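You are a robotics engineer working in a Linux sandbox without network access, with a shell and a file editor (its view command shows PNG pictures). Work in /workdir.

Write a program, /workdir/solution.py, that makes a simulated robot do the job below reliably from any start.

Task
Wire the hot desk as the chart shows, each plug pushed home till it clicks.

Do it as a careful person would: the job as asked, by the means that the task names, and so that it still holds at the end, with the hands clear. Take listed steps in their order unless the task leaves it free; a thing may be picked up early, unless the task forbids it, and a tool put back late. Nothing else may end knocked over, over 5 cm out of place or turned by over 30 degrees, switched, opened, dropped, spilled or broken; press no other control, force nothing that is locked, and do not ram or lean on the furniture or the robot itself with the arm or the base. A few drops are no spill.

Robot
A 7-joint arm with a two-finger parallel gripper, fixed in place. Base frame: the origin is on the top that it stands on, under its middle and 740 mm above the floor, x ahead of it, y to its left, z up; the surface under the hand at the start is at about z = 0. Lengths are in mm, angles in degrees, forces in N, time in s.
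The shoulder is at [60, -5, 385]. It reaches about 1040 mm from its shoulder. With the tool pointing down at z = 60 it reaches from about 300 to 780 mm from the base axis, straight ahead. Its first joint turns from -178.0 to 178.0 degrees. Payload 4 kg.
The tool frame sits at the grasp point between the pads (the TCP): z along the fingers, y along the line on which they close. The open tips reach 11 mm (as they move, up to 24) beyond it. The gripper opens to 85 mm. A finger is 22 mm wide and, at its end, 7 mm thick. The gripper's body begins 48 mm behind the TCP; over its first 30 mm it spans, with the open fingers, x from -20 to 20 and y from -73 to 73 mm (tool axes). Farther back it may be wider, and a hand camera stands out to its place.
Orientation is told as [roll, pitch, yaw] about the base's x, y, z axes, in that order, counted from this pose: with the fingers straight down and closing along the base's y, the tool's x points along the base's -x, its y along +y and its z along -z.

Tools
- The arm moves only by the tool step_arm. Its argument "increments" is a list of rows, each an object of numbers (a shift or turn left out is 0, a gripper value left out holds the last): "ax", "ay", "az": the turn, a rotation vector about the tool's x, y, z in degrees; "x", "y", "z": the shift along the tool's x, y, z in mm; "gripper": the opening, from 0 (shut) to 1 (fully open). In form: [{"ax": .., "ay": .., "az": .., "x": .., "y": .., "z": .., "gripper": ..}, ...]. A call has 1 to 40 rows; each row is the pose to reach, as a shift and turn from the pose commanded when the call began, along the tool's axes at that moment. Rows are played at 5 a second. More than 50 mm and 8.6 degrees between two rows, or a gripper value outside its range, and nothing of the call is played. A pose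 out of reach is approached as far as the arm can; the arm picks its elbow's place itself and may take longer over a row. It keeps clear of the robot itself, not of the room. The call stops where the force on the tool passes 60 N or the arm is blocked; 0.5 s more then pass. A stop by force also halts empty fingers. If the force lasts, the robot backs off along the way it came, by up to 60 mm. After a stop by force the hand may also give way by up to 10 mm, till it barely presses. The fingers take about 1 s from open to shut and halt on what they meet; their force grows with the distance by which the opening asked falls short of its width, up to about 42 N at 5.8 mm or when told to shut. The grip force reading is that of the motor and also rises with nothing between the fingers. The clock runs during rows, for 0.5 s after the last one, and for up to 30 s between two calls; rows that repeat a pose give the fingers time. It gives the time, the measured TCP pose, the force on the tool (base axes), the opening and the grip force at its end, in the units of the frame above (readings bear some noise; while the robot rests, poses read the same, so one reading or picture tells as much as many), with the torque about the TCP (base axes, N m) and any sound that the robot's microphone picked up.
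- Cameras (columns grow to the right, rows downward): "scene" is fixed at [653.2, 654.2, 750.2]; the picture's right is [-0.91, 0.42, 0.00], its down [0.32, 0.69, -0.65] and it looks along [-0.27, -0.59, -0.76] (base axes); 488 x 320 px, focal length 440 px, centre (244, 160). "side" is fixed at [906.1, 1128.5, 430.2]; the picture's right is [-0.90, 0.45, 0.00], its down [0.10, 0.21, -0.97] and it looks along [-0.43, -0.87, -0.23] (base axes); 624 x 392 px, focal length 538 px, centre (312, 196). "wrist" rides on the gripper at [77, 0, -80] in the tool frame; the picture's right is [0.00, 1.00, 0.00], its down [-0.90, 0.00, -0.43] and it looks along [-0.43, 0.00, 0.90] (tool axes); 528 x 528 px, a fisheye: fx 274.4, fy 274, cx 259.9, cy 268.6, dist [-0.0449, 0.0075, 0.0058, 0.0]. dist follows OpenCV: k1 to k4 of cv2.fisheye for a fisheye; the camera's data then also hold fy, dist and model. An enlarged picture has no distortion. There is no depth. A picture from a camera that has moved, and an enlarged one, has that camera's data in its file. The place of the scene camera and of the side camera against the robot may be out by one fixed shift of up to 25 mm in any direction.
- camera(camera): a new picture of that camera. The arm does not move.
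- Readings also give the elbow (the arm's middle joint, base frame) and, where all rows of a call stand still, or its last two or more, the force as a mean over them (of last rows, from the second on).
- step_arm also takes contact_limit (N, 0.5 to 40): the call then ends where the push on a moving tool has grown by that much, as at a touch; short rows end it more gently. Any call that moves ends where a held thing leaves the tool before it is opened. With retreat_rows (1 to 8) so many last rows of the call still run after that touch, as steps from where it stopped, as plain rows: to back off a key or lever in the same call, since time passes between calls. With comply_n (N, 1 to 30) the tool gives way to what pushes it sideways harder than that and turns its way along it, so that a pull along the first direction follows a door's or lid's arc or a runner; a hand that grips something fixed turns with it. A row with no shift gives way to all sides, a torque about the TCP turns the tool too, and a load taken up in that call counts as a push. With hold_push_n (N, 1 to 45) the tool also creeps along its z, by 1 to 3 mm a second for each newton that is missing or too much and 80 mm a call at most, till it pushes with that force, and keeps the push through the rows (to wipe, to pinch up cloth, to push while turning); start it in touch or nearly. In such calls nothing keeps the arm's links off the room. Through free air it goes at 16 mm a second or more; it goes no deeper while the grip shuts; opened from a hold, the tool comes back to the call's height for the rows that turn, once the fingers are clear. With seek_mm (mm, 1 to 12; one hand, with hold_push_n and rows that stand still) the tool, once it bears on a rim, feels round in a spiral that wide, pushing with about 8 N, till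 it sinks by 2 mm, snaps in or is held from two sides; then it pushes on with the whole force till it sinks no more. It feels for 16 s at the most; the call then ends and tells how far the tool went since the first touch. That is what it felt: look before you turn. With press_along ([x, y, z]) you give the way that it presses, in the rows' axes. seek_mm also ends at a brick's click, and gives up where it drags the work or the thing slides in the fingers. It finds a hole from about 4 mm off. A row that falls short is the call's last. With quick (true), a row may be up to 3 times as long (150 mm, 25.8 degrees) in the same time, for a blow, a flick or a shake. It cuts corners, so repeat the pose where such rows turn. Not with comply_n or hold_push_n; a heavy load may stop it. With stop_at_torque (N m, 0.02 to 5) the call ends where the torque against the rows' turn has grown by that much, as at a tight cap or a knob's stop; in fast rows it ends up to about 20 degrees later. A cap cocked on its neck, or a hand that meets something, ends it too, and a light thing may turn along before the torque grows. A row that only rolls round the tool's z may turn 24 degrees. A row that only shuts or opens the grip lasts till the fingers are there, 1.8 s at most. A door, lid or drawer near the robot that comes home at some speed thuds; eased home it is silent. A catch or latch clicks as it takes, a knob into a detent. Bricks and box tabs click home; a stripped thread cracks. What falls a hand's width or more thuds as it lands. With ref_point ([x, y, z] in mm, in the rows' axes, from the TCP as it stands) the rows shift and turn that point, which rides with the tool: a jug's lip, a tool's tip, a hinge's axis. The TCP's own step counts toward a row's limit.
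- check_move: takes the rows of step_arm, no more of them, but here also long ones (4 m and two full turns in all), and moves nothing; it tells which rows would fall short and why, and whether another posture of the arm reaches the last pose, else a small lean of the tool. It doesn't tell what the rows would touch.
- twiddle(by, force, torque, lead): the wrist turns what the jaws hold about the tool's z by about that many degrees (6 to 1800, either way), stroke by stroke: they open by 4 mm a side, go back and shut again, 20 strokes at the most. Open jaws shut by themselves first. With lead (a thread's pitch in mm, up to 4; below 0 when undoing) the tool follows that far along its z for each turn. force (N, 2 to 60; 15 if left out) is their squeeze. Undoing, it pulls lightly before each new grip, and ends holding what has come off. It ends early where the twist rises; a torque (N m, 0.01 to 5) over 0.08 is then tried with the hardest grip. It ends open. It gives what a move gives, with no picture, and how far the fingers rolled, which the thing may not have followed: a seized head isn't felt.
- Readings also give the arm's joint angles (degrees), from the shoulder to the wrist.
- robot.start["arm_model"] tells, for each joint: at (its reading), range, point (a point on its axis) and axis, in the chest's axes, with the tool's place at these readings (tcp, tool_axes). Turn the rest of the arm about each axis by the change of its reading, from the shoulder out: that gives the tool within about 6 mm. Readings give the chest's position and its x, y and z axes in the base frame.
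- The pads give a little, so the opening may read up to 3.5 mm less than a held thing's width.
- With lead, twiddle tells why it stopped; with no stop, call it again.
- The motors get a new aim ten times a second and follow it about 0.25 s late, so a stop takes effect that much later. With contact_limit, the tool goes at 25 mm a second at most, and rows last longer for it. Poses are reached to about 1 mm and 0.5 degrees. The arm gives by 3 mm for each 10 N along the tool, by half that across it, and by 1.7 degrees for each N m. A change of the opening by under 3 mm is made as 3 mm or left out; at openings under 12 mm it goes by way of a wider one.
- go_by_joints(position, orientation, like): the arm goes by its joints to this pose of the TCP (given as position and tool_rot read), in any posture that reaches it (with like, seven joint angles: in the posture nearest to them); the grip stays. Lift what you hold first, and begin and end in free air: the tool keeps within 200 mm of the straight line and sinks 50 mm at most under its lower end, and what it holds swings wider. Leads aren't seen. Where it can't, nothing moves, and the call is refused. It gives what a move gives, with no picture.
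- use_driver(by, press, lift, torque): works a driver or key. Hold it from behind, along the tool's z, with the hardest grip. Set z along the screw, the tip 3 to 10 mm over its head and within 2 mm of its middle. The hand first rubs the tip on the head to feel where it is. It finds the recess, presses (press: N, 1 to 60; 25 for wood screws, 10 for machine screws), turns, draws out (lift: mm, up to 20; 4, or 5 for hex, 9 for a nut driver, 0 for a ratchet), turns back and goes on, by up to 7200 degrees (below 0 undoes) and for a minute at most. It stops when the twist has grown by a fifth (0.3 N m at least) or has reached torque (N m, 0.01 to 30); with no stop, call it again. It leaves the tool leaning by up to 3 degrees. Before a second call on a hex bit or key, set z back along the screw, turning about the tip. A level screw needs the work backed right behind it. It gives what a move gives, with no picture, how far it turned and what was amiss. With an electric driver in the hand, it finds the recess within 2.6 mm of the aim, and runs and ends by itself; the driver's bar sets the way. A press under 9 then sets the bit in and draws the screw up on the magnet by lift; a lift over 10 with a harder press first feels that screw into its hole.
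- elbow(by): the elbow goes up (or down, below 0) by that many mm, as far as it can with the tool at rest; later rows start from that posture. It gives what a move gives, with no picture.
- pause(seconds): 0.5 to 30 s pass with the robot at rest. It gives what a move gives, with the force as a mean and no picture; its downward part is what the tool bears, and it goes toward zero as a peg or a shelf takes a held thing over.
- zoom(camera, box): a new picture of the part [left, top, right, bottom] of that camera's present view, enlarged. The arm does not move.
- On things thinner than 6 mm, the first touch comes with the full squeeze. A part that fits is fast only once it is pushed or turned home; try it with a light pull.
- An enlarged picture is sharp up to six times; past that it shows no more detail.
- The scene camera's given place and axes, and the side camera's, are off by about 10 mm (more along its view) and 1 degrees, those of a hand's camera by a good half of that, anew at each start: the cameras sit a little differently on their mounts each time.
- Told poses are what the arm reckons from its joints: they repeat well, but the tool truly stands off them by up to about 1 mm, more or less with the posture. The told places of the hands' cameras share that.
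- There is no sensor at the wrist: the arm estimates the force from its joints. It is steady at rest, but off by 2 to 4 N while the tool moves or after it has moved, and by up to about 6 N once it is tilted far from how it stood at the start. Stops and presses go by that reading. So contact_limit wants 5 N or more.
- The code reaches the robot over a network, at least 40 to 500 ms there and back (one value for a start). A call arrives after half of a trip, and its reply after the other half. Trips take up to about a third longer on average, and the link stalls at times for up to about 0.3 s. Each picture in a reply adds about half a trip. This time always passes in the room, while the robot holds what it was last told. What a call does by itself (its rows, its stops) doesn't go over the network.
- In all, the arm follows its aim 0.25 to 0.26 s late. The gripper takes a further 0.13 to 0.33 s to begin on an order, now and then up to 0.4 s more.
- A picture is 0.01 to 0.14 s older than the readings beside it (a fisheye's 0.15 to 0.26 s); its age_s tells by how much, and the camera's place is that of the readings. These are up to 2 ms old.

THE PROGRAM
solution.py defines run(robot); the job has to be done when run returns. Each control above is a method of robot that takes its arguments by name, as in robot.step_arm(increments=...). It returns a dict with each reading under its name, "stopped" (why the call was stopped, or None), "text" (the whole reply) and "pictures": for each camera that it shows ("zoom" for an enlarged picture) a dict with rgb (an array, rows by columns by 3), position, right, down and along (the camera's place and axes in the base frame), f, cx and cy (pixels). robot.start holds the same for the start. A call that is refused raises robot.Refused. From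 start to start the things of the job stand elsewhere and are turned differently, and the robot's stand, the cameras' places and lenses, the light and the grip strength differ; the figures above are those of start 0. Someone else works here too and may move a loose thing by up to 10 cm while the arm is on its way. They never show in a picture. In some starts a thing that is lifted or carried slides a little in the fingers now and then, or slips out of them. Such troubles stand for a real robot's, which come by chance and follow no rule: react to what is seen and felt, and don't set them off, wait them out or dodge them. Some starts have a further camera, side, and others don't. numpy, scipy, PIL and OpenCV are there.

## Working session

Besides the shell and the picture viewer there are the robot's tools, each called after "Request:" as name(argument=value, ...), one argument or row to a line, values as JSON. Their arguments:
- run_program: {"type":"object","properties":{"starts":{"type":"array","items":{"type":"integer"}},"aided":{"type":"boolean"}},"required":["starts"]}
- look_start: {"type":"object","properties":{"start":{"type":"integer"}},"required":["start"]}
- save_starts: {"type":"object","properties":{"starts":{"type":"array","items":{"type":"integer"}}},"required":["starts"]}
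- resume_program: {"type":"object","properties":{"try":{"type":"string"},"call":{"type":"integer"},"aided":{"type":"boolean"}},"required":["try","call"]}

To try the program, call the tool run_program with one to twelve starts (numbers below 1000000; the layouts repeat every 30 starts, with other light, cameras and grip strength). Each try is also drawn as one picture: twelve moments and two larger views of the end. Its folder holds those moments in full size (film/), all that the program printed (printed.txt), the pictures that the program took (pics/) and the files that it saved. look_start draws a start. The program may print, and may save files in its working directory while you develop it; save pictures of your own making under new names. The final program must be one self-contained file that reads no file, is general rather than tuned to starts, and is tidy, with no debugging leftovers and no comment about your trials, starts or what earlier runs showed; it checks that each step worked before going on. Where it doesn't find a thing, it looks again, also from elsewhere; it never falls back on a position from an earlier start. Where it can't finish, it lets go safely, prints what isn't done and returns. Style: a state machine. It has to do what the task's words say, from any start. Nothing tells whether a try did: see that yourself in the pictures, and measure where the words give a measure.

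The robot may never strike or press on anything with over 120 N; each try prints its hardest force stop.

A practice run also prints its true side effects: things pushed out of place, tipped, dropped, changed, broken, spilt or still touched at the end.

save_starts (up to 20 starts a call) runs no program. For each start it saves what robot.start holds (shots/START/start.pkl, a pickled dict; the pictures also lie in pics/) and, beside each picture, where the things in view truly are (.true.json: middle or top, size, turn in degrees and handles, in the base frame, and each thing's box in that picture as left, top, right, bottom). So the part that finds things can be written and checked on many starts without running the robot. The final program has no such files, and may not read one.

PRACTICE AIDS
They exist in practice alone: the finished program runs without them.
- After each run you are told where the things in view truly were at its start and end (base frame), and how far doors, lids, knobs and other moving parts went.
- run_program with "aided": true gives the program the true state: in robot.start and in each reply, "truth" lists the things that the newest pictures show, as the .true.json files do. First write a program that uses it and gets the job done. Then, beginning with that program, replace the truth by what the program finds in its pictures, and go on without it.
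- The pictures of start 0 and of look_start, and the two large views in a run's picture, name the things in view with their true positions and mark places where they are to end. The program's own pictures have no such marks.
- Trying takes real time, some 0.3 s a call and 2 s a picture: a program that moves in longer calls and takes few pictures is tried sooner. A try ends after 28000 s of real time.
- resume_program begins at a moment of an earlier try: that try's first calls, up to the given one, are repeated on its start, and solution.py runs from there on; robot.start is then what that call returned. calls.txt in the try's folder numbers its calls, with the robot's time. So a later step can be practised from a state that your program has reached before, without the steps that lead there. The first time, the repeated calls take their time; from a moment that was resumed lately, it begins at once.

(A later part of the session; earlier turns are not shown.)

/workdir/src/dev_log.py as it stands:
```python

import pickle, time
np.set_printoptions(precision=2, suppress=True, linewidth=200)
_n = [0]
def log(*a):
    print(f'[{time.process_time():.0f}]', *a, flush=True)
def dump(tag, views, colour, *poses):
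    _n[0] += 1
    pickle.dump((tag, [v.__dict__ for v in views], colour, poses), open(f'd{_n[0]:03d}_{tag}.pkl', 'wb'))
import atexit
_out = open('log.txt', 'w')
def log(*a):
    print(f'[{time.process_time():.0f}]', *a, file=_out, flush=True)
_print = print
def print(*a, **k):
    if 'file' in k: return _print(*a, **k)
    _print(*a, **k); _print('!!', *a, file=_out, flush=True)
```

View /workdir/v/c.png

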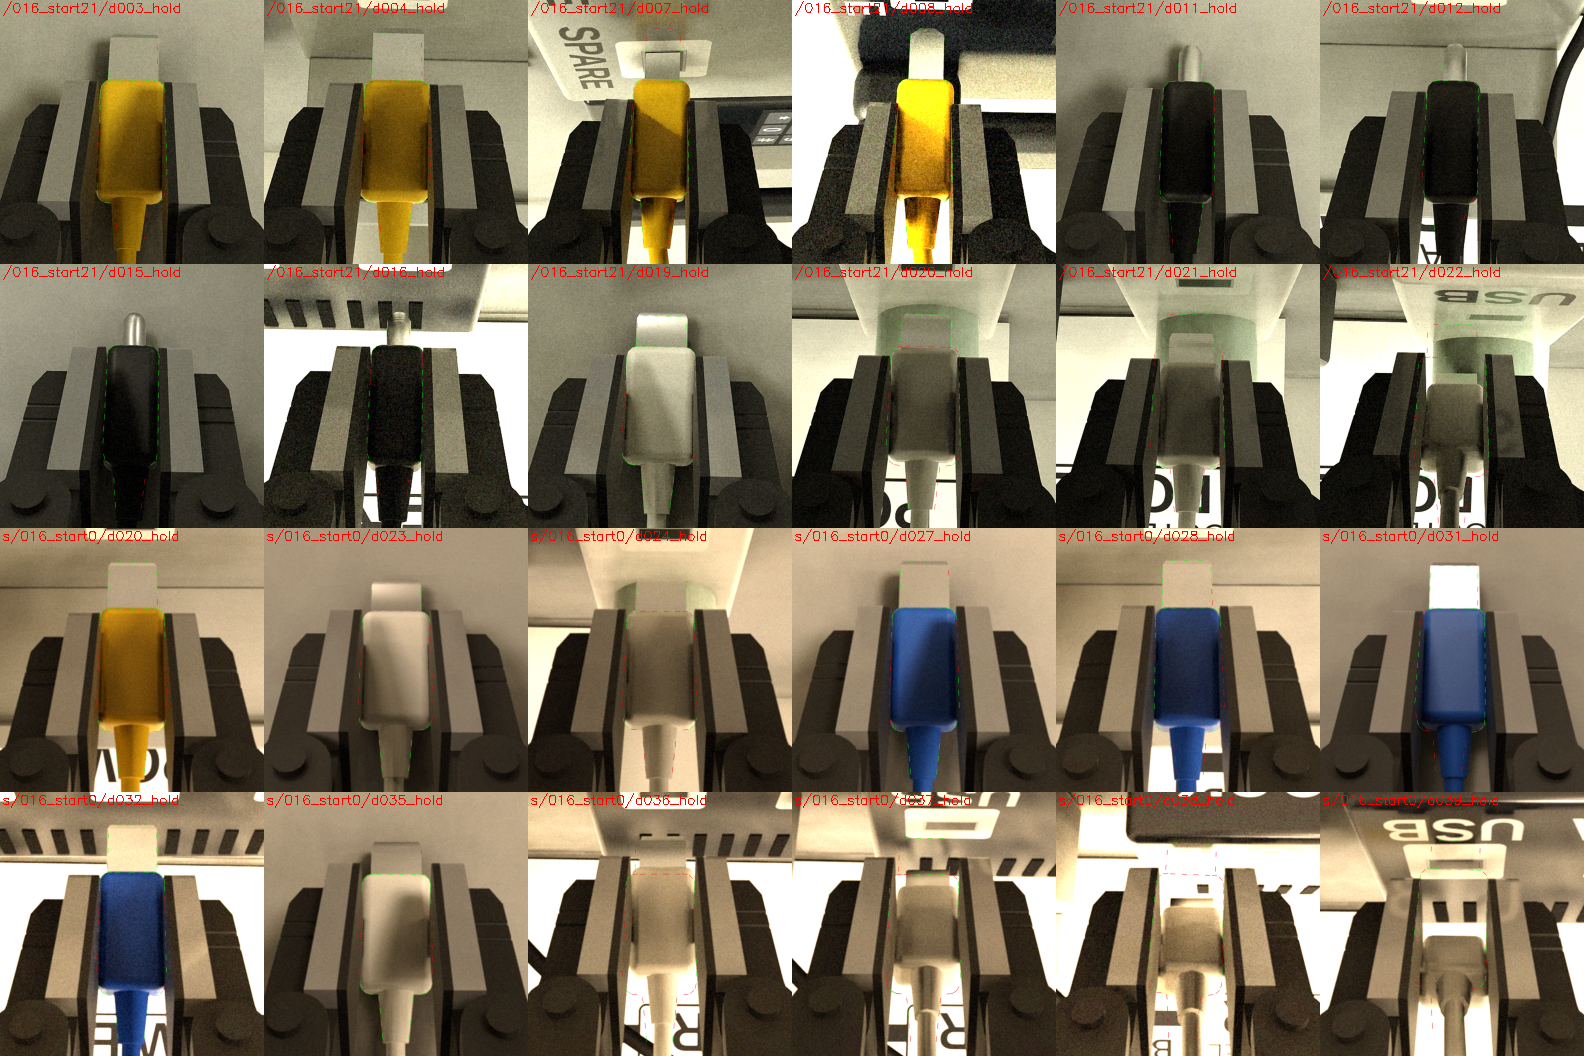

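```bash
cd /workdir && ls && wc -l src/*.py && cat build.sh && cat src/a_geom.py
```

```text
__pycache__
an1.py
an2.py
an3.py
an4.py
an5.py
base.py
build.sh
cal0.pkl
ex1.py
ex2.py
ex3.py
ex4.py
ex5.py
ex6.py
ex7.py
ex8.py
exb.py
kin.py
lg.sh
lib.py
mont.py
pics
rows.pkl
runs
shots
show.py
solution.py
src
start0
t1.py
t2.py
t3.py
t4.py
t5.py
v
  187 src/a_geom.py
  392 src/b_arm.py
  127 src/c_sockets.py
  232 src/d_plugs.py
   48 src/dev_collect.py
   17 src/dev_log.py
   13 src/dev_x.py
  134 src/e_plan.py
  508 src/f_job.py
 1658 total
#!/bin/bash
cd /workdir
if [ "$1" = final ]; then cat src/[a-z]_*.py | grep -v '# DEV$' > solution.py; else cat src/[a-z]_*.py src/dev_log.py $1 > solution.py; fi
python3 -m py_compile solution.py && wc -l solution.py
"""Wire the hot desk: find the sockets and the leads, then push every plug home.

Lengths are in mm and angles in degrees.  A pose is a 4 x 4 matrix in the base frame.
"""
from collections import namedtuple
from functools import lru_cache
from itertools import product

import cv2
import numpy as np
from numpy.lib.stride_tricks import sliding_window_view
from scipy import ndimage
from scipy.optimize import least_squares
from scipy.spatial.transform import Rotation

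# ------------------------------------------------------------------ the job

# Sizes are (length, width, thickness); the body's edges are rounded, the nose's tip chamfered.
Kind = namedtuple("Kind", "body nose rounding chamfer")
KINDS = {
    "modular": Kind((26.0, 15.0, 13.0), (13.0, 11.7, 8.0), 2.5, 1.5),
    "usb": Kind((26.0, 16.0, 10.0), (9.0, 12.0, 4.5), 2.5, 1.0),
    "barrel": Kind((26.0, 12.0, 12.0), (10.0, 5.5, 5.5), 2.5, 2.5),
}
BOOT_LENGTH, BOOT_RADII = 10.0, (3.8, 2.6)

# The sockets stand in one row: kind, distance along the row, height over the desk.
Port = namedtuple("Port", "kind along height")
PORTS = {
    "light USB": Port("usb", 0, 24),
    "dock POWER": Port("barrel", 75, 32),
    "dock DATA": Port("modular", 120, 32),
    "dock USB": Port("usb", 165, 32),
    "panel POWER": Port("barrel", 250, 40),
    "panel DATA": Port("modular", 300, 40),
    "panel PHONE": Port("modular", 350, 40),
    "panel SPARE": Port("modular", 400, 40),
    "phone LINE": Port("modular", 502, 30),
}
HOLES = {"modular": (13.6, 9.6), "usb": (13.8, 6.3), "barrel": (7.2, 7.2)}
PLATE = (24.6, 22.6)

# The wiring chart.
CHART = {
    "blue": ("panel DATA", "dock DATA"),
    "white": ("dock USB", "light USB"),
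    "yellow": ("panel PHONE", "phone LINE"),
    "black": ("panel POWER", "dock POWER"),
}


def kind_of(colour):
    return KINDS[PORTS[CHART[colour][0]].kind]


class Setback(Exception):
    """A step did not work."""


# ------------------------------------------------------------------ geometry

UP = np.array([0.0, 0.0, 1.0])
TOOL_DOWN = np.diag([-1.0, 1.0, -1.0])


def unit(v):
    v = np.asarray(v, float)
    return v / np.linalg.norm(v, axis=-1, keepdims=True)


def level(angle):
    """The horizontal direction at this bearing."""
    return np.array([np.cos(np.radians(angle)), np.sin(np.radians(angle)), 0.0])


def bearing(v):
    return np.degrees(np.arctan2(v[1], v[0]))


def wrap(angle):
    return (angle + 180.0) % 360.0 - 180.0


def turn(vector):
    return Rotation.from_rotvec(np.array(vector, float), degrees=True).as_matrix()


def turn_vector(matrix):
    return Rotation.from_matrix(matrix).as_rotvec(degrees=True)


def pose(place=(0, 0, 0), axes=None):
    T = np.eye(4)
    T[:3, 3] = place
    if axes is not None:
        T[:3, :3] = axes
    return T


def frame(place, x, z):
    """The pose with this x axis, and its z axis as near to z as can be."""
    x = unit(x)
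    y = unit(np.cross(z, x))
    return pose(place, np.column_stack([x, y, np.cross(x, y)]))


def inverse(T):
    return pose(-T[:3, :3].T @ T[:3, 3], T[:3, :3].T)


def place_in(T, points):
    return np.asarray(points, float) @ T[:3, :3].T + T[:3, 3]


def shifted(T, by):
    return pose(T[:3, 3] + by, T[:3, :3])


def gap(A, B):
    """Distance and angle between two poses."""
    cosine = (np.trace(A[:3, :3].T @ B[:3, :3]) - 1) / 2
    return np.linalg.norm(A[:3, 3] - B[:3, 3]), np.degrees(np.arccos(np.clip(cosine, -1, 1)))


def between(A, B, mm, degrees):
    """Evenly spaced poses from A (left out) to B."""
    distance, angle = gap(A, B)
    count = max(1, int(np.ceil(max(distance / mm, angle / degrees))))
    parts = np.arange(1, count + 1)[:, None] / count
    turns = turn(parts * turn_vector(A[:3, :3].T @ B[:3, :3]))
    places = A[:3, 3] + parts * (B[:3, 3] - A[:3, 3])
    return [pose(p, A[:3, :3] @ R) for p, R in zip(places, turns)]


def chain(keys):
    """Closely spaced poses through these."""
    return keys[:1] + [T for A, B in zip(keys, keys[1:]) for T in between(A, B, 30, 10)]


def pose_of(reply):
    axes = Rotation.from_euler("xyz", reply["tool_rot"], degrees=True).as_matrix()
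    return pose(reply["position"], axes @ TOOL_DOWN)


class View:
    """A picture with the pose of its camera (x right, y down, z along)."""

    def __init__(self, picture, correction=None):
        self.rgb = picture["rgb"]
        axes = np.column_stack([picture["right"], picture["down"], picture["along"]])
        self.told = pose(picture["position"], Rotation.from_matrix(axes).as_matrix())
        self.pose = self.told if correction is None else correction @ self.told
        self.focal = np.array([picture["f"], picture.get("fy", picture["f"])])
        self.centre = np.array([picture["cx"], picture["cy"]])
        self.fisheye = picture["dist"] if picture.get("model") == "fisheye" else None

    @property
    def eye(self):
        return self.pose[:3, 3]

    def pixels(self, points):
        p = (np.asarray(points, float) - self.eye) @ self.pose[:3, :3]
        if self.fisheye is None:
            scale = 1 / np.maximum(p[..., 2], 1e-3)
        else:
            radius = np.maximum(np.hypot(p[..., 0], p[..., 1]), 1e-9)
            t = np.arctan2(radius, p[..., 2])
            scale = t * np.polyval([*self.fisheye[::-1], 1.0], t * t) / radius
        return self.centre + self.focal * p[..., :2] * scale[..., None]

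    def shows(self, points, border=2):
        uv = self.pixels(points)
        return np.all((uv > border) & (uv < np.array(self.rgb.shape[1::-1]) - border), axis=-1)

    def colours(self, points, image=None):
        """The picture's colours at a two-dimensional array of points."""
        uv = (self.pixels(points) - 0.5).astype(np.float32)
        image = self.rgb.astype(np.float32) if image is None else image
        return cv2.remap(image, uv[..., 0], uv[..., 1], cv2.INTER_LINEAR,
                         borderMode=cv2.BORDER_REPLICATE)


def lattice(T, xs, ys):
    """Points in the x-y plane of a pose: rows follow ys, columns xs."""
    return T[:3, 3] + xs[None, :, None] * T[:3, 0] + ys[:, None, None] * T[:3, 1]
```

```bash
cd /workdir && cat src/b_arm.py
```

```text
# ------------------------------------------------------------------ what must not be touched

FINGER_TIP = 24.0     # how far the nearly shut fingers reach beyond the TCP
FINGER_HALF = 11.0    # half of a finger's width
FULL_OPENING = 85.0
CORD_HEIGHT = 150.0   # the empty hand travels above the arches of the plugged cords


def tip_height(tools):
    return tools[..., 2, 3] + FINGER_TIP * tools[..., 2, 2]


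def backed(tool, back, up):
    return shifted(tool, up * UP - back * tool[:3, 2])


def ways_out(tool, height):
    """Poses with the finger tips at a height that lie above or behind a pose of the tool."""
    rise = max(0.0, height - tip_height(tool))
    upright = pose(tool[:3, 3], tool[:3, :3] @ turn(40 * np.cross(UP, -tool[2, :3])))
    backs = [backed(tool, share * rise, 0) for share in (0.4, 1.0, 0.0, 1.5)] + [upright]
    return [backed(T, 0, max(0.0, height - tip_height(T))) for T in backs]


def hand_balls(opening):
    """Balls (x, y, z, radius) in the tool frame that outline the hand."""
    pad = opening / 2
    finger = [(11, pad, 24), (11, pad + 7, 24), (11, pad + 7, 5), (7, pad + 14, 16),
              (7, pad + 14, 2), (11, pad + 14, -13), (13, pad + 22, -17), (13, pad + 30, -19),
              (13, pad + 33, -25), (14, pad / 2 + 48, -45), (14, 67, -68), (20, 25, -48),
              (20, 42, -85)]
    balls = [(i * x, j * y, z, 0) for x, y, z in finger for i in (-1, 1) for j in (-1, 1)]
    camera = [(66, -90), (90, -77), (102, -102), (79, -116)]
    balls += [(x, y, z, 0) for x, z in camera for y in (-15, 15)]
    balls += [(-54, y, z, 0) for y in (-22, 0, 22) for z in (-78, -122)]
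    balls += [(68, y, -148, 16) for y in (-33, 0, 33)]
    balls += [(0, 0, z, 40) for z in (-120, -150, -185)]
    balls += [(0, 0, z, 47) for z in (-225, -265, -310)]
    return np.array(balls, float)


class Room:
    """Boxes around the robot's stand, and later around what stands on the desk."""

    def __init__(self):
        self.boxes = {}
        base = np.eye(4)
        self.add("stand", base, (-75, 133), (-126, 214), (67, 102))
        for angle in (0, 30, 60):
            self.add(f"stand's foot {angle}", pose(axes=turn([0, 0, angle])),
                     (-88, 88), (-88, 88), (0, 67))
        self.add("arm's column", base, (8, 112), (-55, 55), (100, 430))
        self.add("stand's pole", base, (-85, -10), (122, 198), (100, 1500))

    def add(self, name, T, *spans):
        spans = np.array(spans, float)
        self.boxes[name] = (T[:3, :3], place_in(T, spans.mean(axis=1)), np.ptp(spans, axis=1) / 2)
        self.axes, self.middles, self.halves = map(np.array, zip(*self.boxes.values()))

    def furnish(self, row):
        """The row's frame has x along the sockets and y towards the back of the desk."""
        self.add("light", row, (-24, 25), (-29, 66), (0, 25))
        self.add("light's dome", row, (-19, 19), (26, 64), (0, 70))
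        self.add("dock", row, (53, 187), (-29, 54), (0, 33))
        self.add("panel", row, (226, 430), (-28, 48), (0, 41))
        self.add("panel's lid", row, (226, 430), (42, 55), (0, 64))
        self.add("top of the lid", row, (226, 430), (48, 58), (0, 86))
        self.add("phone", row, (462, 590), (-29, 120), (0, 31))
        self.add("phone's keys", row, (470, 545), (30, 120), (0, 38))
        self.add("handset", row, (548, 592), (-25, 125), (0, 65))
        for step in range(4):
            self.add(f"chart {step}", row, (-60, 620), (80 + 22 * step, 380), (0, 73 * (step + 1)))
        self.add("low things beside", row, (-400, -90), (-230, 380), (0, 45))
        self.add("tall things beside", row, (-600, -130), (40, 380), (0, 300))
        self.add("back wall", row, (-1000, 1200), (340, 600), (0, 2000))
        self.add("side wall", row, (890, 1200), (-1000, 600), (0, 2000))

    def distance(self, points):
        """Signed distance from each point to the nearest box."""
        local = np.einsum("...bi,bij->...bj", points[..., None, :] - self.middles, self.axes)
        beyond = np.abs(local) - self.halves
        outside = np.linalg.norm(np.maximum(beyond, 0), axis=-1)
        return (outside + np.minimum(beyond.max(axis=-1), 0)).min(axis=-1)

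    def blocks(self, target, eye):
        """Whether a box stands in the line of sight."""
        return self.distance(np.linspace(target + 30 * unit(eye - target), eye, 20)).min() < 0

    def hidden(self, eye, plane, xs, ys):
        """Which points of a lattice lie in or behind a box, as seen from the eye."""
        mask = np.zeros((len(ys), len(xs)), np.uint8)
        signs = np.array(list(product((-1, 1), repeat=3)))
        eye = place_in(inverse(plane), eye)
        for axes, middle, half in self.boxes.values():
            corners = place_in(inverse(plane), middle + (signs * half) @ axes.T)
            if corners[:, 2].max() > 0:
                heights = np.clip(corners[:, 2:], 0, 0.9 * eye[2])
                shadow = eye[:2] + (corners[:, :2] - eye[:2]) * eye[2] / (eye[2] - heights)
                shadow = (shadow - [xs[0], ys[0]]) / (xs[1] - xs[0])
                cv2.fillConvexPoly(mask, cv2.convexHull(shadow.astype(np.int32)), 1)
        return mask > 0

    def hand_clearance(self, poses, opening, desk=True):
        """Least free space around the hand at each of the poses."""
        poses = np.asarray(poses)
        balls = hand_balls(opening)
        points = balls[:, :3] @ poses[..., :3, :3].swapaxes(-1, -2) + poses[..., None, :3, 3]
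        free = self.distance(points)
        height = points[..., 2] + (0 if desk else 100 * (balls[:, 2] > 0))
        return (np.minimum(free, height) - balls[:, 3]).min(axis=-1)

    def arm_clearance(self, elbows, wrists):
        balls = np.stack([0.4 * SHOULDER + 0.6 * elbows, elbows, 0.67 * elbows + 0.33 * wrists,
                          0.33 * elbows + 0.67 * wrists], axis=-2)
        return (self.distance(balls) - [52, 68, 52, 48]).min(axis=-1)


# ------------------------------------------------------------------ postures of the arm

SHOULDER = np.array([60.0, 0.0, 385.0])
UPPER_ARM, FOREARM, HAND = 420.8, 314.4, 309.5
JOINT_LOW = np.array([-150.0, 3, -170, 18, -170, -110, -170])
JOINT_HIGH = np.array([150.0, 120, 170, 141, 170, 110, 170])
SWIVELS = np.radians(np.arange(-80.0, 81.0, 5.0))
WRIST_TO_TOOL = np.diag([-1.0, -1.0, 1.0])


def about(axis, angles):
    """Rotation matrices about the y (1) or z (2) axis; the angles are in radians."""
    i, j = (axis + 1) % 3, (axis + 2) % 3
    M = np.zeros(np.shape(angles) + (3, 3))
    M[..., axis, axis] = 1
    M[..., i, i] = M[..., j, j] = np.cos(angles)
    M[..., j, i] = np.sin(angles)
    M[..., i, j] = -M[..., j, i]
    return M


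def forward(joints):
    """Tool poses, elbows and wrists for rows of joint angles."""
    q = np.radians(joints).T
    M = about(2, q[0]) @ about(1, q[1])
    elbows = SHOULDER + UPPER_ARM * M[..., 2]
    M = M @ about(2, -q[2]) @ about(1, q[3])
    wrists = elbows + FOREARM * M[..., 2]
    M = M @ about(2, -q[4]) @ about(1, q[5]) @ about(2, -q[6]) @ WRIST_TO_TOOL
    poses = np.tile(np.eye(4), (len(joints), 1, 1))
    poses[:, :3, :3], poses[:, :3, 3] = M, wrists + HAND * M[..., 2]
    return poses, elbows, wrists


def postures(T, room):
    """Joint angles that reach a pose, with a cost for each; it is infinite if they won't do."""
    wrist = T[:3, 3] - HAND * T[:3, 2] - SHOULDER
    reach = np.linalg.norm(wrist)
    if not 200 < reach < UPPER_ARM + FOREARM:
        return np.zeros((2 * len(SWIVELS), 7)), np.full(2 * len(SWIVELS), np.inf)
    line = wrist / reach
    above = unit(UP - line * line[2])
    foot = (UPPER_ARM ** 2 + reach ** 2 - FOREARM ** 2) / (2 * reach)
    out = np.outer(np.cos(SWIVELS), above) + np.outer(np.sin(SWIVELS), np.cross(above, line))
    elbows = foot * line + np.sqrt(UPPER_ARM ** 2 - foot ** 2) * out
    q1, q2 = np.arctan2(elbows[:, 1], elbows[:, 0]), np.arccos(elbows[:, 2] / UPPER_ARM)
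    M = about(2, q1) @ about(1, q2)
    fore = np.einsum("nji,nj->ni", M, unit(wrist - elbows))
    q3, q4 = -np.arctan2(fore[:, 1], fore[:, 0]), np.arccos(fore[:, 2])
    W = (M @ about(2, -q3) @ about(1, q4)).transpose(0, 2, 1) @ T[:3, :3] @ WRIST_TO_TOOL
    q5, q7 = -np.arctan2(W[:, 1, 2], W[:, 0, 2]), -np.arctan2(W[:, 2, 1], -W[:, 2, 0])
    q6 = np.arccos(np.clip(W[:, 2, 2], -1, 1))
    q = np.degrees(np.column_stack([q1, q2, q3, q4, q5, q6, q7]))
    q = np.vstack([q, wrap(q * [1, 1, 1, 1, 1, -1, 1] + [0, 0, 0, 0, 180, 0, 180])])
    margin = np.minimum(q - JOINT_LOW, JOINT_HIGH - q)
    free = np.tile(room.arm_clearance(elbows + SHOULDER, wrist + SHOULDER), 2)
    cost = (np.clip(1 - margin / [15, 15, 15, 8, 20, 12, 20], 0, 1) ** 2).sum(axis=1)
    cost += np.clip(1 - free / 100, 0, 1) ** 2 + 0.3 * np.tile(SWIVELS, 2) ** 2
    cost[(margin.min(axis=1) < 0) | (free < 20)] = np.inf
    return q, cost


def joint_path(poses, room, start=None):
    """The cheapest continuous run of postures through the poses: (cost, joints)."""
    limit = np.array([22, 14, 22, 16, 45, 18, 45])
    q, total = postures(poses[0], room)
    if start is not None:
        change = np.abs(q - start) / limit
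        total = np.where(change.max(axis=1) < 1, total + (change ** 2).sum(axis=1), np.inf)
    stages, parents = [q], []
    for T in poses[1:]:
        if not np.isfinite(total).any():
            break
        q, cost = postures(T, room)
        change = np.abs(q[:, None] - stages[-1][None]) / limit
        steps = np.where(change.max(axis=2) < 1, (change ** 2).sum(axis=2), np.inf) + total
        parents.append(steps.argmin(axis=1))
        total = steps.min(axis=1) + cost
        stages.append(q)
    index = total.argmin()
    if not np.isfinite(total[index]):
        return np.inf, None
    cost, joints = total[index], [stages[-1][index]]
    for q, parent in zip(stages[-2::-1], parents[::-1]):
        index = parent[index]
        joints.append(q[index])
    return cost, np.array(joints[::-1])


def joint_line(a, b, step=6.0):
    return np.linspace(a, b, 2 + int(np.abs(b - a).max() / step))


# ------------------------------------------------------------------ the arm

class Arm:
    """Moves the arm, takes the hand camera's pictures and keeps the latest readings."""

    def __init__(self, robot):
        self.robot = robot
        self.room = Room()
        self.sounds = []
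        self.note(robot.start)
        self.wide = View(robot.start["pictures"]["wrist"])
        self.mount = inverse(self.pose) @ self.wide.told
        self.mount_error = np.eye(4)   # of the camera's told pose, in the tool's frame
        self.drift = np.zeros(3)       # of the camera's told place, in the base frame

    def note(self, reply):
        self.pose = pose_of(reply)
        self.joints = np.array(reply["joint angles"], float)
        self.opening = reply["gripper_width"]
        self.force = np.array(reply.get("mean force", reply["force"]), float)
        self.stopped = reply["stopped"]
        if reply.get("heard"):
            self.sounds.append(str(reply["heard"]))
        return reply

    def heard(self, sound, since):
        return any(sound in entry for entry in self.sounds[since:])

    def play(self, poses, opening=None, **options):
        """One call of step_arm through these poses, reckoned from the measured pose."""
        rows = []
        for T in poses:
            step = inverse(self.pose) @ T
            values = [*step[:3, 3], *turn_vector(step[:3, :3])]
            rows.append(dict(zip(("x", "y", "z", "ax", "ay", "az"), map(float, values))))
            if opening is not None:
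                rows[-1]["gripper"] = float(opening / FULL_OPENING)
        return self.note(self.robot.step_arm(increments=rows, **options))

    def move(self, T, mm=20.0, **options):
        """Go straight to a pose near by.  Tells whether the hand got there."""
        poses = between(self.pose, T, mm, 6.0)
        for first in range(0, len(poses), 38):
            part = poses[first:first + 38]
            self.play(part + part[-1:], **options)
            if self.stopped:
                return False
        distance, angle = gap(self.pose, T)
        return distance < 4 and angle < 2.5

    def settle(self, T):
        """Take out the small error that a move leaves."""
        for _ in range(3):
            distance, angle = gap(self.pose, T)
            if distance < 0.4 and angle < 0.3:
                return
            if not self.move(T):
                raise Setback("the hand does not reach its pose")

    def fingers(self, opening):
        self.play([self.pose] * 5, opening)

    def follow(self, joints):
        """Go through a run of postures, in as few straight joint moves as keep to it."""
        joints = np.vstack([self.joints, joints])
        poses = forward(joints)[0]
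        here = 0
        while here < len(joints) - 1:
            there = here + 1
            while there + 1 < len(joints) and self.keeps_to(joints[here:there + 2]):
                there += 1
            T = poses[there]
            angles = Rotation.from_matrix(T[:3, :3] @ TOOL_DOWN).as_euler("xyz", degrees=True)
            try:
                self.note(self.robot.go_by_joints(position=T[:3, 3].tolist(),
                                                  orientation=angles.tolist(),
                                                  like=joints[there].tolist()))
            except self.robot.Refused:
                self.move(T)
            if self.stopped or gap(self.pose, T)[0] > 12:
                raise Setback(f"the arm was held up on its way ({self.stopped})")
            here = there

    @staticmethod
    def keeps_to(joints):
        if np.abs(joints[-1] - joints[0]).max() > 70:
            return False
        way = np.r_[0, np.cumsum(np.linalg.norm(np.diff(joints, axis=0), axis=1))]
        straight = joints[0] + np.outer(way / max(way[-1], 1e-6), joints[-1] - joints[0])
        planned, taken = forward(joints)[0], forward(straight)[0]
        probes = np.array([[0, 0, FINGER_TIP, 1], [90, 0, -90, 1], [0, 0, -HAND, 1]]).T
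        sag = min(taken[0, 2, 3], taken[-1, 2, 3]) - taken[:, 2, 3].min()
        return np.linalg.norm((planned - taken) @ probes, axis=1).max() < 14 and sag < 35

    def is_free(self, joints):
        """Whether the empty hand can cross the desk through these postures."""
        poses, elbows, wrists = forward(joints)
        free = self.room.hand_clearance(poses, 40.0)
        tips = tip_height(poses)
        ends = np.minimum(np.arange(len(joints)), np.arange(len(joints))[::-1])
        return (np.all(free > np.minimum(min(free[0], free[-1]) - 2 + 4 * ends, 30))
                and tips.min() > min(tips[0], tips[-1], CORD_HEIGHT) - 10
                and self.room.arm_clearance(elbows, wrists).min() > 15)

    def raised(self, joints, height):
        """Postures that lift the finger tips from a posture to a height, or None."""
        T = forward(joints[None])[0][0]
        if tip_height(T) > height - 5:
            return joints[None]
        for out in ways_out(T, height):
            poses = chain([T, out])
            free = self.room.hand_clearance(poses, 30.0)
            path = joint_path(poses, self.room, joints)[1]
            if path is not None and free.min() > min(free[0] - 2, 15):
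                return path
        return None

    def route(self, goal):
        """Postures that take the empty hand to a posture, or None."""
        for height in (CORD_HEIGHT, 230, 320, 420, 80, 0):
            out, back = self.raised(self.joints, height), self.raised(goal, height)
            if out is None or back is None:
                continue
            for bend in (0, 15, 35):
                middle = (out[-1] + back[-1]) / 2 - [0, bend, 0, bend / 2, 0, 0, 0]
                middle = np.clip(middle, JOINT_LOW, JOINT_HIGH)
                across = np.vstack([joint_line(out[-1], middle), joint_line(middle, back[-1])])
                if self.is_free(across):
                    return np.vstack([out, across, back[::-1], goal])
        return None

    def travel(self, goals):
        """Take the empty hand to the first of these postures that it can get to."""
        for goal in goals:
            joints = self.route(goal)
            if joints is not None:
                return self.follow(joints)
        raise Setback("no free way for the arm")

    def aim(self, target, outwards, distance, above_axis, headings=None, near=None):
        """Put the camera at a distance from a target, which shows so many degrees over its axis.

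        The outward directions come in order of preference.  Headings are the allowed bearings
        of the picture's top.  The posture keeps close to the joint angles near.
        """
        headings = np.arange(0, 360, 20) if headings is None else headings
        near = self.joints if near is None else near
        options = []
        for rank, outward in enumerate(unit(outwards)):
            if len(options) > 12 or self.room.blocks(target, target + distance * outward):
                continue
            for top in headings:
                camera = frame(target + distance * outward, np.cross(level(top), outward), -outward)
                T = camera @ pose(axes=turn([-above_axis, 0, 0])) @ inverse(self.mount)
                q, cost = postures(T, self.room)
                if np.isfinite(cost).any() and self.room.hand_clearance(T, 40.0) > 25:
                    cost = cost + np.linalg.norm(q - near, axis=1) / 120 + 0.7 * rank
                    options += [(cost[i], q[i]) for i in np.argsort(cost)[:2] if cost[i] < np.inf]
        self.travel([q for _, q in sorted(options, key=lambda option: option[0])[:10]])
        self.rest()

    def rest(self):
        self.note(self.robot.pause(seconds=0.6))

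    def correction(self):
        """Takes the camera's told pose to its true one, with the hand where it is now."""
        return self.pose @ self.mount_error @ inverse(shifted(self.pose, self.drift))

    def zoom(self, target, radius):
        """An enlarged picture of what lies within a radius of a target."""
        self.wide.pose = self.pose @ self.mount_error @ self.mount
        size = np.array(self.wide.rgb.shape[1::-1])
        angle = np.arctan2(radius, np.linalg.norm(target - self.wide.eye))
        half = np.clip(self.wide.focal[0] * angle, size[0] / 12, size[0] / 3)
        middle = np.clip(self.wide.pixels(target), half + 1, size - half - 1)
        reply = self.robot.zoom(camera="wrist", box=[*map(float, middle - half),
                                                     *map(float, middle + half)])
        view = View(reply["pictures"]["zoom"], self.correction())
        view.hand = self.pose
        return view
```

```bash
cd /workdir && cat src/c_sockets.py src/d_plugs.py
```

```text
# ------------------------------------------------------------------ finding the sockets

def clear_of_hand(view, points):
    """Which points show in the part of the hand camera's field that the fingers leave free."""
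    ray = unit((points - view.eye) @ view.hand[:3, :3])
    return view.shows(points) & (ray[..., 0] > -0.52 * np.hypot(ray[..., 0], ray[..., 2]))


def plate_likeness(rgb):
    """How much each pixel of a 2 mm plan view looks like a dark hole in a bright plate."""
    grey = np.log(rgb.min(axis=2) + 12)

    def ring(radius):
        angles = np.arange(12) * np.pi / 6
        return np.sort([ndimage.shift(grey, (radius * np.sin(a), radius * np.cos(a)), order=1,
                                      mode="nearest") for a in angles], axis=0)

    plate, device = ring(4.5), ring(9.0)
    return np.clip(np.minimum(plate[1] - grey, plate.mean(axis=0) - device[7]), 0, 0.3)


def find_row(views):
    """The likeliest frame of the row of sockets in overview pictures, and its score (0 to 1)."""
    xs, ys = np.arange(100.0, 1050, 2), np.arange(-450.0, 750, 2)
    points = lattice(pose((0, 0, 35)), xs, ys)
    likeness = np.max([plate_likeness(view.colours(points)) * clear_of_hand(view, points)
                       for view in views], axis=0)
    likeness = cv2.GaussianBlur(ndimage.grey_dilation(likeness, size=3), (0, 0), 1.0)
    peaks = np.argwhere((likeness == ndimage.maximum_filter(likeness, 5)) & (likeness > 0.05))
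    along = np.array([port.along for port in PORTS.values()]) / 2
    angles = np.radians(np.arange(0, 360, 0.5))[:, None]
    best = (0.0, None)
    for (y, x), anchor in product(peaks, along[[2, 5]]):
        X, Y = x + np.cos(angles) * (along - anchor), y + np.sin(angles) * (along - anchor)
        scores = ndimage.map_coordinates(likeness, [Y, X], order=1)[:, 1:].mean(axis=1) / 0.3
        i = scores.argmax()
        if scores[i] > best[0]:
            origin = (xs[0] + 2 * X[i, 0], ys[0] + 2 * Y[i, 0], 0)
            best = (scores[i], frame(origin, level(np.degrees(angles[i, 0])), UP))
    return best


def socket_pattern(name, per_mm):
    """What a socket looks like from above: a dark hole in a bright plate."""
    kind = PORTS[name].kind
    half = np.array(PLATE) / 2 + 2
    x, y = np.meshgrid(*[np.arange(-round(h * per_mm), round(h * per_mm) + 1) / per_mm
                         for h in half])

    def inside(size):
        return np.minimum(size[0] / 2 - np.abs(x), size[1] / 2 - np.abs(y))

    hole = HOLES[kind][0] / 2 - np.hypot(x, y) if kind == "barrel" else inside(HOLES[kind])
    device = {"light": 0.92, "panel": 0.55}.get(name.split()[0], 0.15)
    shade = device + (1 - device) * np.clip(0.5 + inside(PLATE) / 0.5, 0, 1)
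    return (shade - 0.9 * np.clip(0.5 + hole / 0.9, 0, 1)).astype(np.float32)


def find_socket(view, name, near, search):
    """Where a socket's middle shows in the plane of the pose near, or None."""
    per_mm = 4
    pattern = socket_pattern(name, per_mm)
    reach = int(search * per_mm)
    xs, ys = [np.arange(-(n // 2) - reach, n // 2 + reach + 1) / per_mm for n in pattern.shape[::-1]]
    points = lattice(near, xs, ys)
    grey = view.colours(points).mean(axis=2)
    match = cv2.matchTemplate(grey, pattern, cv2.TM_CCOEFF_NORMED)
    y, x = np.unravel_index(match.argmax(), match.shape)
    patch = points[y:y + pattern.shape[0]:6, x:x + pattern.shape[1]:6]
    on_border = not (0 < x < 2 * reach and 0 < y < 2 * reach)
    if match[y, x] < 0.85 or on_border or not clear_of_hand(view, patch).all():
        return None
    fine = [0.5 * (a - c) / (a - 2 * b + c)
            for a, b, c in (match[y, x - 1:x + 2], match[y - 1:y + 2, x])]
    return place_in(near, [(x + fine[0] - reach) / per_mm, (y + fine[1] - reach) / per_mm, 0])


def camera_drift(hands, eyes):
    """The fixed shift by which the camera's told places stand off the hand's readings."""
    terms = np.vstack([np.hstack([T[:3, :3], np.eye(3)]) for T in hands])
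    small = np.diag([0, 0, 0, 1, 1, 1]) * len(hands) / 100
    return np.linalg.solve(terms.T @ terms + small, terms.T @ (eyes - hands[:, :3, 3]).ravel())[3:]


def adjust(sightings, row):
    """Fit the camera's drift and mount, the row's frame and the sockets to the sightings.

    A sighting is (socket's name, hand's pose, camera's told place, told direction).
    """
    index = [list(PORTS).index(s[0]) for s in sightings]
    hands, eyes, rays = (np.array([s[k] for s in sightings]) for k in (1, 2, 3))
    axes = hands[:, :3, :3]
    drift = camera_drift(hands, eyes)
    eyes = np.einsum("nji,nj->ni", axes, eyes - drift - hands[:, :3, 3])
    rays = np.einsum("nji,nj->ni", axes, rays)
    nominal = np.array([(port.along, 0, port.height) for port in PORTS.values()], float)

    def unpack(x):
        R = turn(x[3:6])
        error = pose(x[:3] + eyes.mean(axis=0) - R @ eyes.mean(axis=0), R)
        fitted = row @ pose(x[6:9], turn([0, 0, x[9]]))
        offsets = np.column_stack([x[10:].reshape(-1, 2), np.zeros(len(PORTS))])
        return error, fitted, place_in(fitted, nominal + offsets)

    def misses(x):
        error, _, sockets = unpack(x)
        seen = np.einsum("nji,nj->ni", axes, sockets[index] - hands[:, :3, 3])
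        return np.cross(seen - place_in(error, eyes), rays @ error[:3, :3].T)

    def residuals(x):
        return np.r_[misses(x).ravel() / 0.25, x[:3] / 5, x[3:6] / 0.6, x[8] / 1.0, x[10:] / 1.0]

    x = least_squares(residuals, np.zeros(10 + 2 * len(PORTS)), loss="soft_l1").x
    return (drift, *unpack(x), np.linalg.norm(misses(x), axis=1))



def sight_sockets(view, row):
    """The sightings of all the sockets that show in a picture."""
    sightings = []
    for name, port in PORTS.items():
        near = row @ pose((port.along, 0, port.height))
        place = find_socket(view, name, near, 16) if view.shows(near[:3, 3]) else None
        if place is not None:
            sightings.append((name, view.hand, view.eye, unit(place - view.eye)))
    return sightings

# ------------------------------------------------------------------ finding the plugs
# A plug's frame sits in the middle of its body: x towards the tip, y across, z through it.

# The mix of red, green and blue that rises most from the surroundings to each colour.
CONTRAST = {"blue": (-1.0, 0.0, 1.0), "yellow": (1.0, 0.0, -1.2),
            "white": (0.33, 0.34, 0.33), "black": (-0.33, -0.34, -0.33)}
HEADINGS = np.arange(0, 360, 7.5)
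SPAN = np.arange(-55.0, 55.1, 0.5)
BODY, NOSE, BOOT = range(3)


def likeness_maps(rgb, per_mm, valid):
    """For each colour of lead, how much each pixel of a plan view of the desk is like it."""
    shade = np.log(cv2.GaussianBlur(rgb, (0, 0), 0.5 * per_mm) + 5)
    shade = shade - np.median(shade[valid], axis=0)
    tint = shade[..., 0] - shade[..., 2]
    plain = valid & (np.abs(tint) < 0.25)
    grey = shade.mean(axis=2)
    step = max(1, round(3 * per_mm))
    ground = ndimage.median_filter(np.where(plain, grey, 0)[::step, ::step], 15, mode="reflect")
    grey = grey - cv2.resize(ground, grey.shape[::-1], interpolation=cv2.INTER_LINEAR)

    def ramp(value, low, high):
        return (np.clip((value - low) / (high - low), 0, 1) * valid).astype(np.float32)

    colourless = 1 - ramp(np.abs(tint), 0.25, 0.5)
    return {"blue": ramp(-tint, 0.3, 0.8), "yellow": ramp(tint, 0.4, 1.0),
            "white": ramp(grey, 0.06, 0.24) * colourless,
            "black": ramp(-grey, 0.4, 0.8) * colourless}


@lru_cache(maxsize=None)
def plug_filters(kind):
    """For each heading, two filters (1 mm pixels): for a plug's body and for what is round it."""
    x, y = np.meshgrid(np.arange(-32, 33), np.arange(-32, 33))
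    c, s = np.cos(np.radians(HEADINGS))[:, None], np.sin(np.radians(HEADINGS))[:, None]
    along, across = c * x.ravel() + s * y.ravel(), np.abs(c * y.ravel() - s * x.ravel())
    end, side = kind.body[0] / 2, kind.body[1] / 2

    def zone(back, front, inner, outer):
        depth = np.min([along - back, front - along, across - inner, outer - across], axis=0)
        weights = np.clip(0.5 + depth, 0, 1)
        return (weights / weights.sum(axis=1, keepdims=True)).astype(np.float32).T

    boot, ahead = zone(-end - 15, -end - 1, -1, 2), zone(end + 3, end + 15, -1, side)
    flanks = zone(-end, end, side + 2, side + 5) + zone(-end - 14, -end - 3, 6, side + 3)
    return zone(-end + 1, end - 1, -1, side - 0.7), 0.3 * (boot - flanks - ahead)


def spot_plugs(likeness, kind):
    """Plug-shaped patches in a 1 mm likeness map: (score, column, row, heading), best first."""
    solid = (cv2.blur(likeness, (9, 9)) > 0.6) & (cv2.blur(likeness, (45, 45)) < 0.5)
    spots = 2 * np.argwhere(solid[::2, ::2])[:4000]
    patches = sliding_window_view(np.pad(likeness, 32), (65, 65))[tuple(spots.T)]
    body, around = (patches.reshape(len(spots), 65 * 65) @ bank for bank in plug_filters(kind))
    scores = 0.7 * body + around
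    found = []
    for i in np.argsort(-scores.max(axis=1)):
        (y, x), k = spots[i], scores[i].argmax()
        if scores[i, k] > 0.6 and all(np.hypot(x - X, y - Y) > 18 for _, X, Y, _ in found):
            found.append((scores[i, k], x, y, HEADINGS[k]))
    return found


def clutter_round(maps, colour, column, row, heading):
    """How much of the room that the fingers need round a plug is taken by other leads."""
    width = kind_of(colour).body[1]
    spots = lattice(pose((column, row, 0), turn([0, 0, heading])),
                    np.arange(-14.0, 15), np.arange(-width / 2 - 12, width / 2 + 13))
    others = np.max([likeness for name, likeness in maps.items() if name != colour], axis=0)
    return ndimage.map_coordinates(others, [spots[..., 1], spots[..., 0]], order=1).mean()


def free_widths(maps, kind):
    """The free width left and right of a plug: up to any cord, and up to any thick thing.

    The maps cover SPAN by SPAN, in the plug's frame.
    """
    step = SPAN[1] - SPAN[0]
    side = kind.body[1] / 2

    def opened(mm):
        disc = cv2.getStructuringElement(cv2.MORPH_ELLIPSE, (int(mm / step) | 1,) * 2)
        return np.max([cv2.morphologyEx(m, cv2.MORPH_OPEN, disc) for m in maps.values()], axis=0) > 0.6

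    def widths(taken, back, front):
        beside = taken[:, (SPAN > back) & (SPAN < front)].any(axis=1)
        return [(sign * SPAN[beside & (sign * SPAN > side + 2)] - side).min(initial=20.0)
                for sign in (1, -1)]

    return widths(opened(2.5), -11, 4), widths(opened(8), -18, 9)


def plug_parts(kind):
    """The body, the nose and the boot, each as balls (middles, radius) whose hull it is."""
    (length, width, thickness), r = kind.body, kind.rounding
    end = length / 2

    def block(xs, y, z):
        return np.array(list(product(xs, (-y, y), (-z, z))))

    def ring(x, radius):
        return [(x, *radius * level(angle)[:2]) for angle in range(0, 360, 15)]

    body = block((r - end, end - r), width / 2 - r, thickness / 2 - r), r
    tip, y, z = end + kind.nose[0], kind.nose[1] / 2, kind.nose[2] / 2
    if y == z:
        nose = np.array(ring(end, y) + ring(tip - kind.chamfer, y))
    else:
        inset = kind.chamfer / 2
        nose = np.vstack([block((end, tip - kind.chamfer), y, z), block((tip,), y - inset, z - inset)])
    boot = np.array(ring(-end, BOOT_RADII[0]) + ring(-end - BOOT_LENGTH, BOOT_RADII[1]))
    return body, (nose, 0.0), (boot, 0.0)


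def outline(view, T, kind):
    """Short stretches of a plug's outline: their middles, normals, radii and parts."""
    parts = plug_parts(kind)
    scale = view.focal[0] / np.linalg.norm(T[:3, 3] - view.eye)
    pixels = [view.pixels(place_in(T, points)).astype(np.float32) for points, _ in parts]
    hulls = [cv2.convexHull(uv, returnPoints=False)[:, 0] for uv in pixels]
    end = kind.body[0] / 2
    from_front = place_in(inverse(T), view.eye)[0] > end
    covers = {BODY: (NOSE, BOOT) if from_front else (BOOT,), NOSE: (BODY,), BOOT: (BODY,)}
    stretches = []

    def add(part, point, normal):
        radius = parts[part][1]
        spot = tuple(map(float, view.pixels(place_in(T, point)) + radius * scale * normal))
        if all(cv2.pointPolygonTest(pixels[k][hulls[k]], spot, True) < -(parts[k][1] + 0.9) * scale
               for k in covers[part]):
            stretches.append((*point, *normal, radius, part))

    for part, ((points, _), uv, hull) in enumerate(zip(parts, pixels, hulls)):
        sides = uv[np.roll(hull, -1)] - uv[hull]
        normals = unit(sides)[:, ::-1] * [1, -1]
        for k, (a, b) in enumerate(zip(points[hull], points[np.roll(hull, -1)])):
            count = int(np.linalg.norm(sides[k]) / scale / 2.6)
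            for t in (np.arange(count) + 0.5) / max(count, 1):
                if part == NOSE and from_front and a[0] == b[0] == end:
                    stretches.append((*a + t * (b - a), *-normals[k], 0.0, BODY))
                elif part != BOOT or a[0] != b[0]:
                    add(part, a + t * (b - a), normals[k])
            if part == BODY and normals[k] @ normals[k - 1] < 0.85:
                for t in (0.1, 0.5, 0.9):
                    add(part, a, unit(t * normals[k] + (1 - t) * normals[k - 1]))
    stretches = np.array(stretches)
    return stretches[:, :3], stretches[:, 3:5], stretches[:, 5], stretches[:, 6].astype(int)


def outline_pixels(view, T, points, normals, radii):
    """Where stretches of the outline show, and the picture's scale there in pixels per mm."""
    points = place_in(T, points)
    scale = view.focal[0] / ((points - view.eye) @ view.pose[:3, 2])
    return view.pixels(points) + (radii * scale)[:, None] * normals, scale


def find_edges(view, colour, middles, normals, scale, parts, reach):
    """The likeliest edge across each stretch: how far out it lies (mm), and how strong it is."""
    step = 0.1
    out = np.arange(-reach - 0.8, reach + 0.85, step)
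    aside = np.linspace(-0.8, 0.8, 7)
    tangents = normals[:, ::-1] * [1, -1]
    offsets = (out[None, :, None, None] * normals[:, None, None]
               + aside[None, None, :, None] * tangents[:, None, None])
    uv = (middles[:, None, None] + scale[:, None, None, None] * offsets - 0.5).astype(np.float32)
    uv = uv.reshape(len(middles), -1, 2)
    rgb = cv2.remap(view.rgb.astype(np.float32), uv[..., 0], uv[..., 1], cv2.INTER_LINEAR,
                    borderMode=cv2.BORDER_REPLICATE)
    rgb = rgb.reshape(len(middles), len(out), len(aside), 3).mean(axis=2)
    slope = -ndimage.gaussian_filter1d(rgb, 2.0, axis=1, order=1) / step
    slope = np.where(parts[:, None] == NOSE, np.abs(slope.mean(axis=2)), slope @ CONTRAST[colour])
    peak = (slope >= np.roll(slope, 1, axis=1)) & (slope > np.roll(slope, -1, axis=1))
    merit = slope * (peak & (np.abs(out) <= reach)) * np.exp(-0.7 * (out / reach) ** 2)
    index = np.clip(merit.argmax(axis=1), 1, len(out) - 2)
    a, b, c = (slope[np.arange(len(index)), index + k] for k in (-1, 0, 1))
    fine = np.clip(0.5 * (a - c) / np.minimum(a - 2 * b + c, -1e-6), -1, 1)
    strength = np.where(merit.max(axis=1) > 0, b, 0) / (rgb.mean(axis=(1, 2)) + 10)
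    return out[index] + step * fine, np.clip((strength - 0.06) / 0.2, 0, 1)


def fit_plug(views, colour, guess, spread, reach=3.0, floor=-np.inf):
    """Fit a plug's outline to the edges in pictures: its pose, and the share that fits.

    The spread tells how far the guess may be out, along and about the plug's axes.
    What lies under the floor's height is hidden.
    """
    kind, x = kind_of(colour), np.zeros(6)

    def moved(x):
        return guess @ pose(x[:3], turn(x[3:]))

    for width in (reach, reach, reach / 2, 1.0, 0.7, 0.5):
        edges = []
        for view in views:
            stretches = outline(view, moved(x), kind)
            shown = place_in(moved(x), stretches[0])[:, 2] > floor
            points, normals, radii, parts = (values[shown] for values in stretches)
            middles, scale = outline_pixels(view, moved(x), points, normals, radii)
            out, weight = find_edges(view, colour, middles, normals, scale, parts, width)
            weight = weight * view.shows(place_in(moved(x), points), 8) * np.where(parts == BOOT, 0.5, 1)
            edges.append((view, points, normals, radii,
                          middles + (out * scale)[:, None] * normals, weight))

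        def misses(x):
            T, result = moved(x), []
            for view, points, normals, radii, found, _ in edges:
                middles, scale = outline_pixels(view, T, points, normals, radii)
                result.append(((found - middles) * normals).sum(axis=1) / scale)
            return np.concatenate(result)

        weights, blur = np.concatenate([edge[-1] for edge in edges]), width / 5
        for _ in range(4):
            miss = misses(x)
            slopes = np.array([(misses(x + d) - miss) / 0.05 for d in 0.05 * np.eye(6)]).T
            trust = weights / (1 + (miss / blur) ** 2) / blur ** 2
            prior = np.diag(1 / np.square(spread))
            x = x - np.linalg.solve(slopes.T * trust @ slopes + prior,
                                    slopes.T * trust @ miss + prior @ x)
    return moved(x), float(np.mean((np.abs(misses(x)) < 0.3) & (weights > 0.15)))


def fit_held(view, colour, expected):
    """Fit a plug between the fingers, where it may have slid: its pose in the tool, and share."""
    narrow = abs(expected[1, 2]) > 0.7
    spread = (3, 3, 0.4, 1, 1, 6) if narrow else (3, 0.4, 3, 1, 6, 1)
    fits = [fit_plug([view], colour, view.hand @ expected @ pose((slid, 0, 0)), spread)
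            for slid in (0, 4, -4, 8, -8, 13)]
    best = max(share for _, share in fits)
    T, share = next(fit for fit in fits if fit[1] > best - 0.05)
    return inverse(view.hand) @ T, share
```

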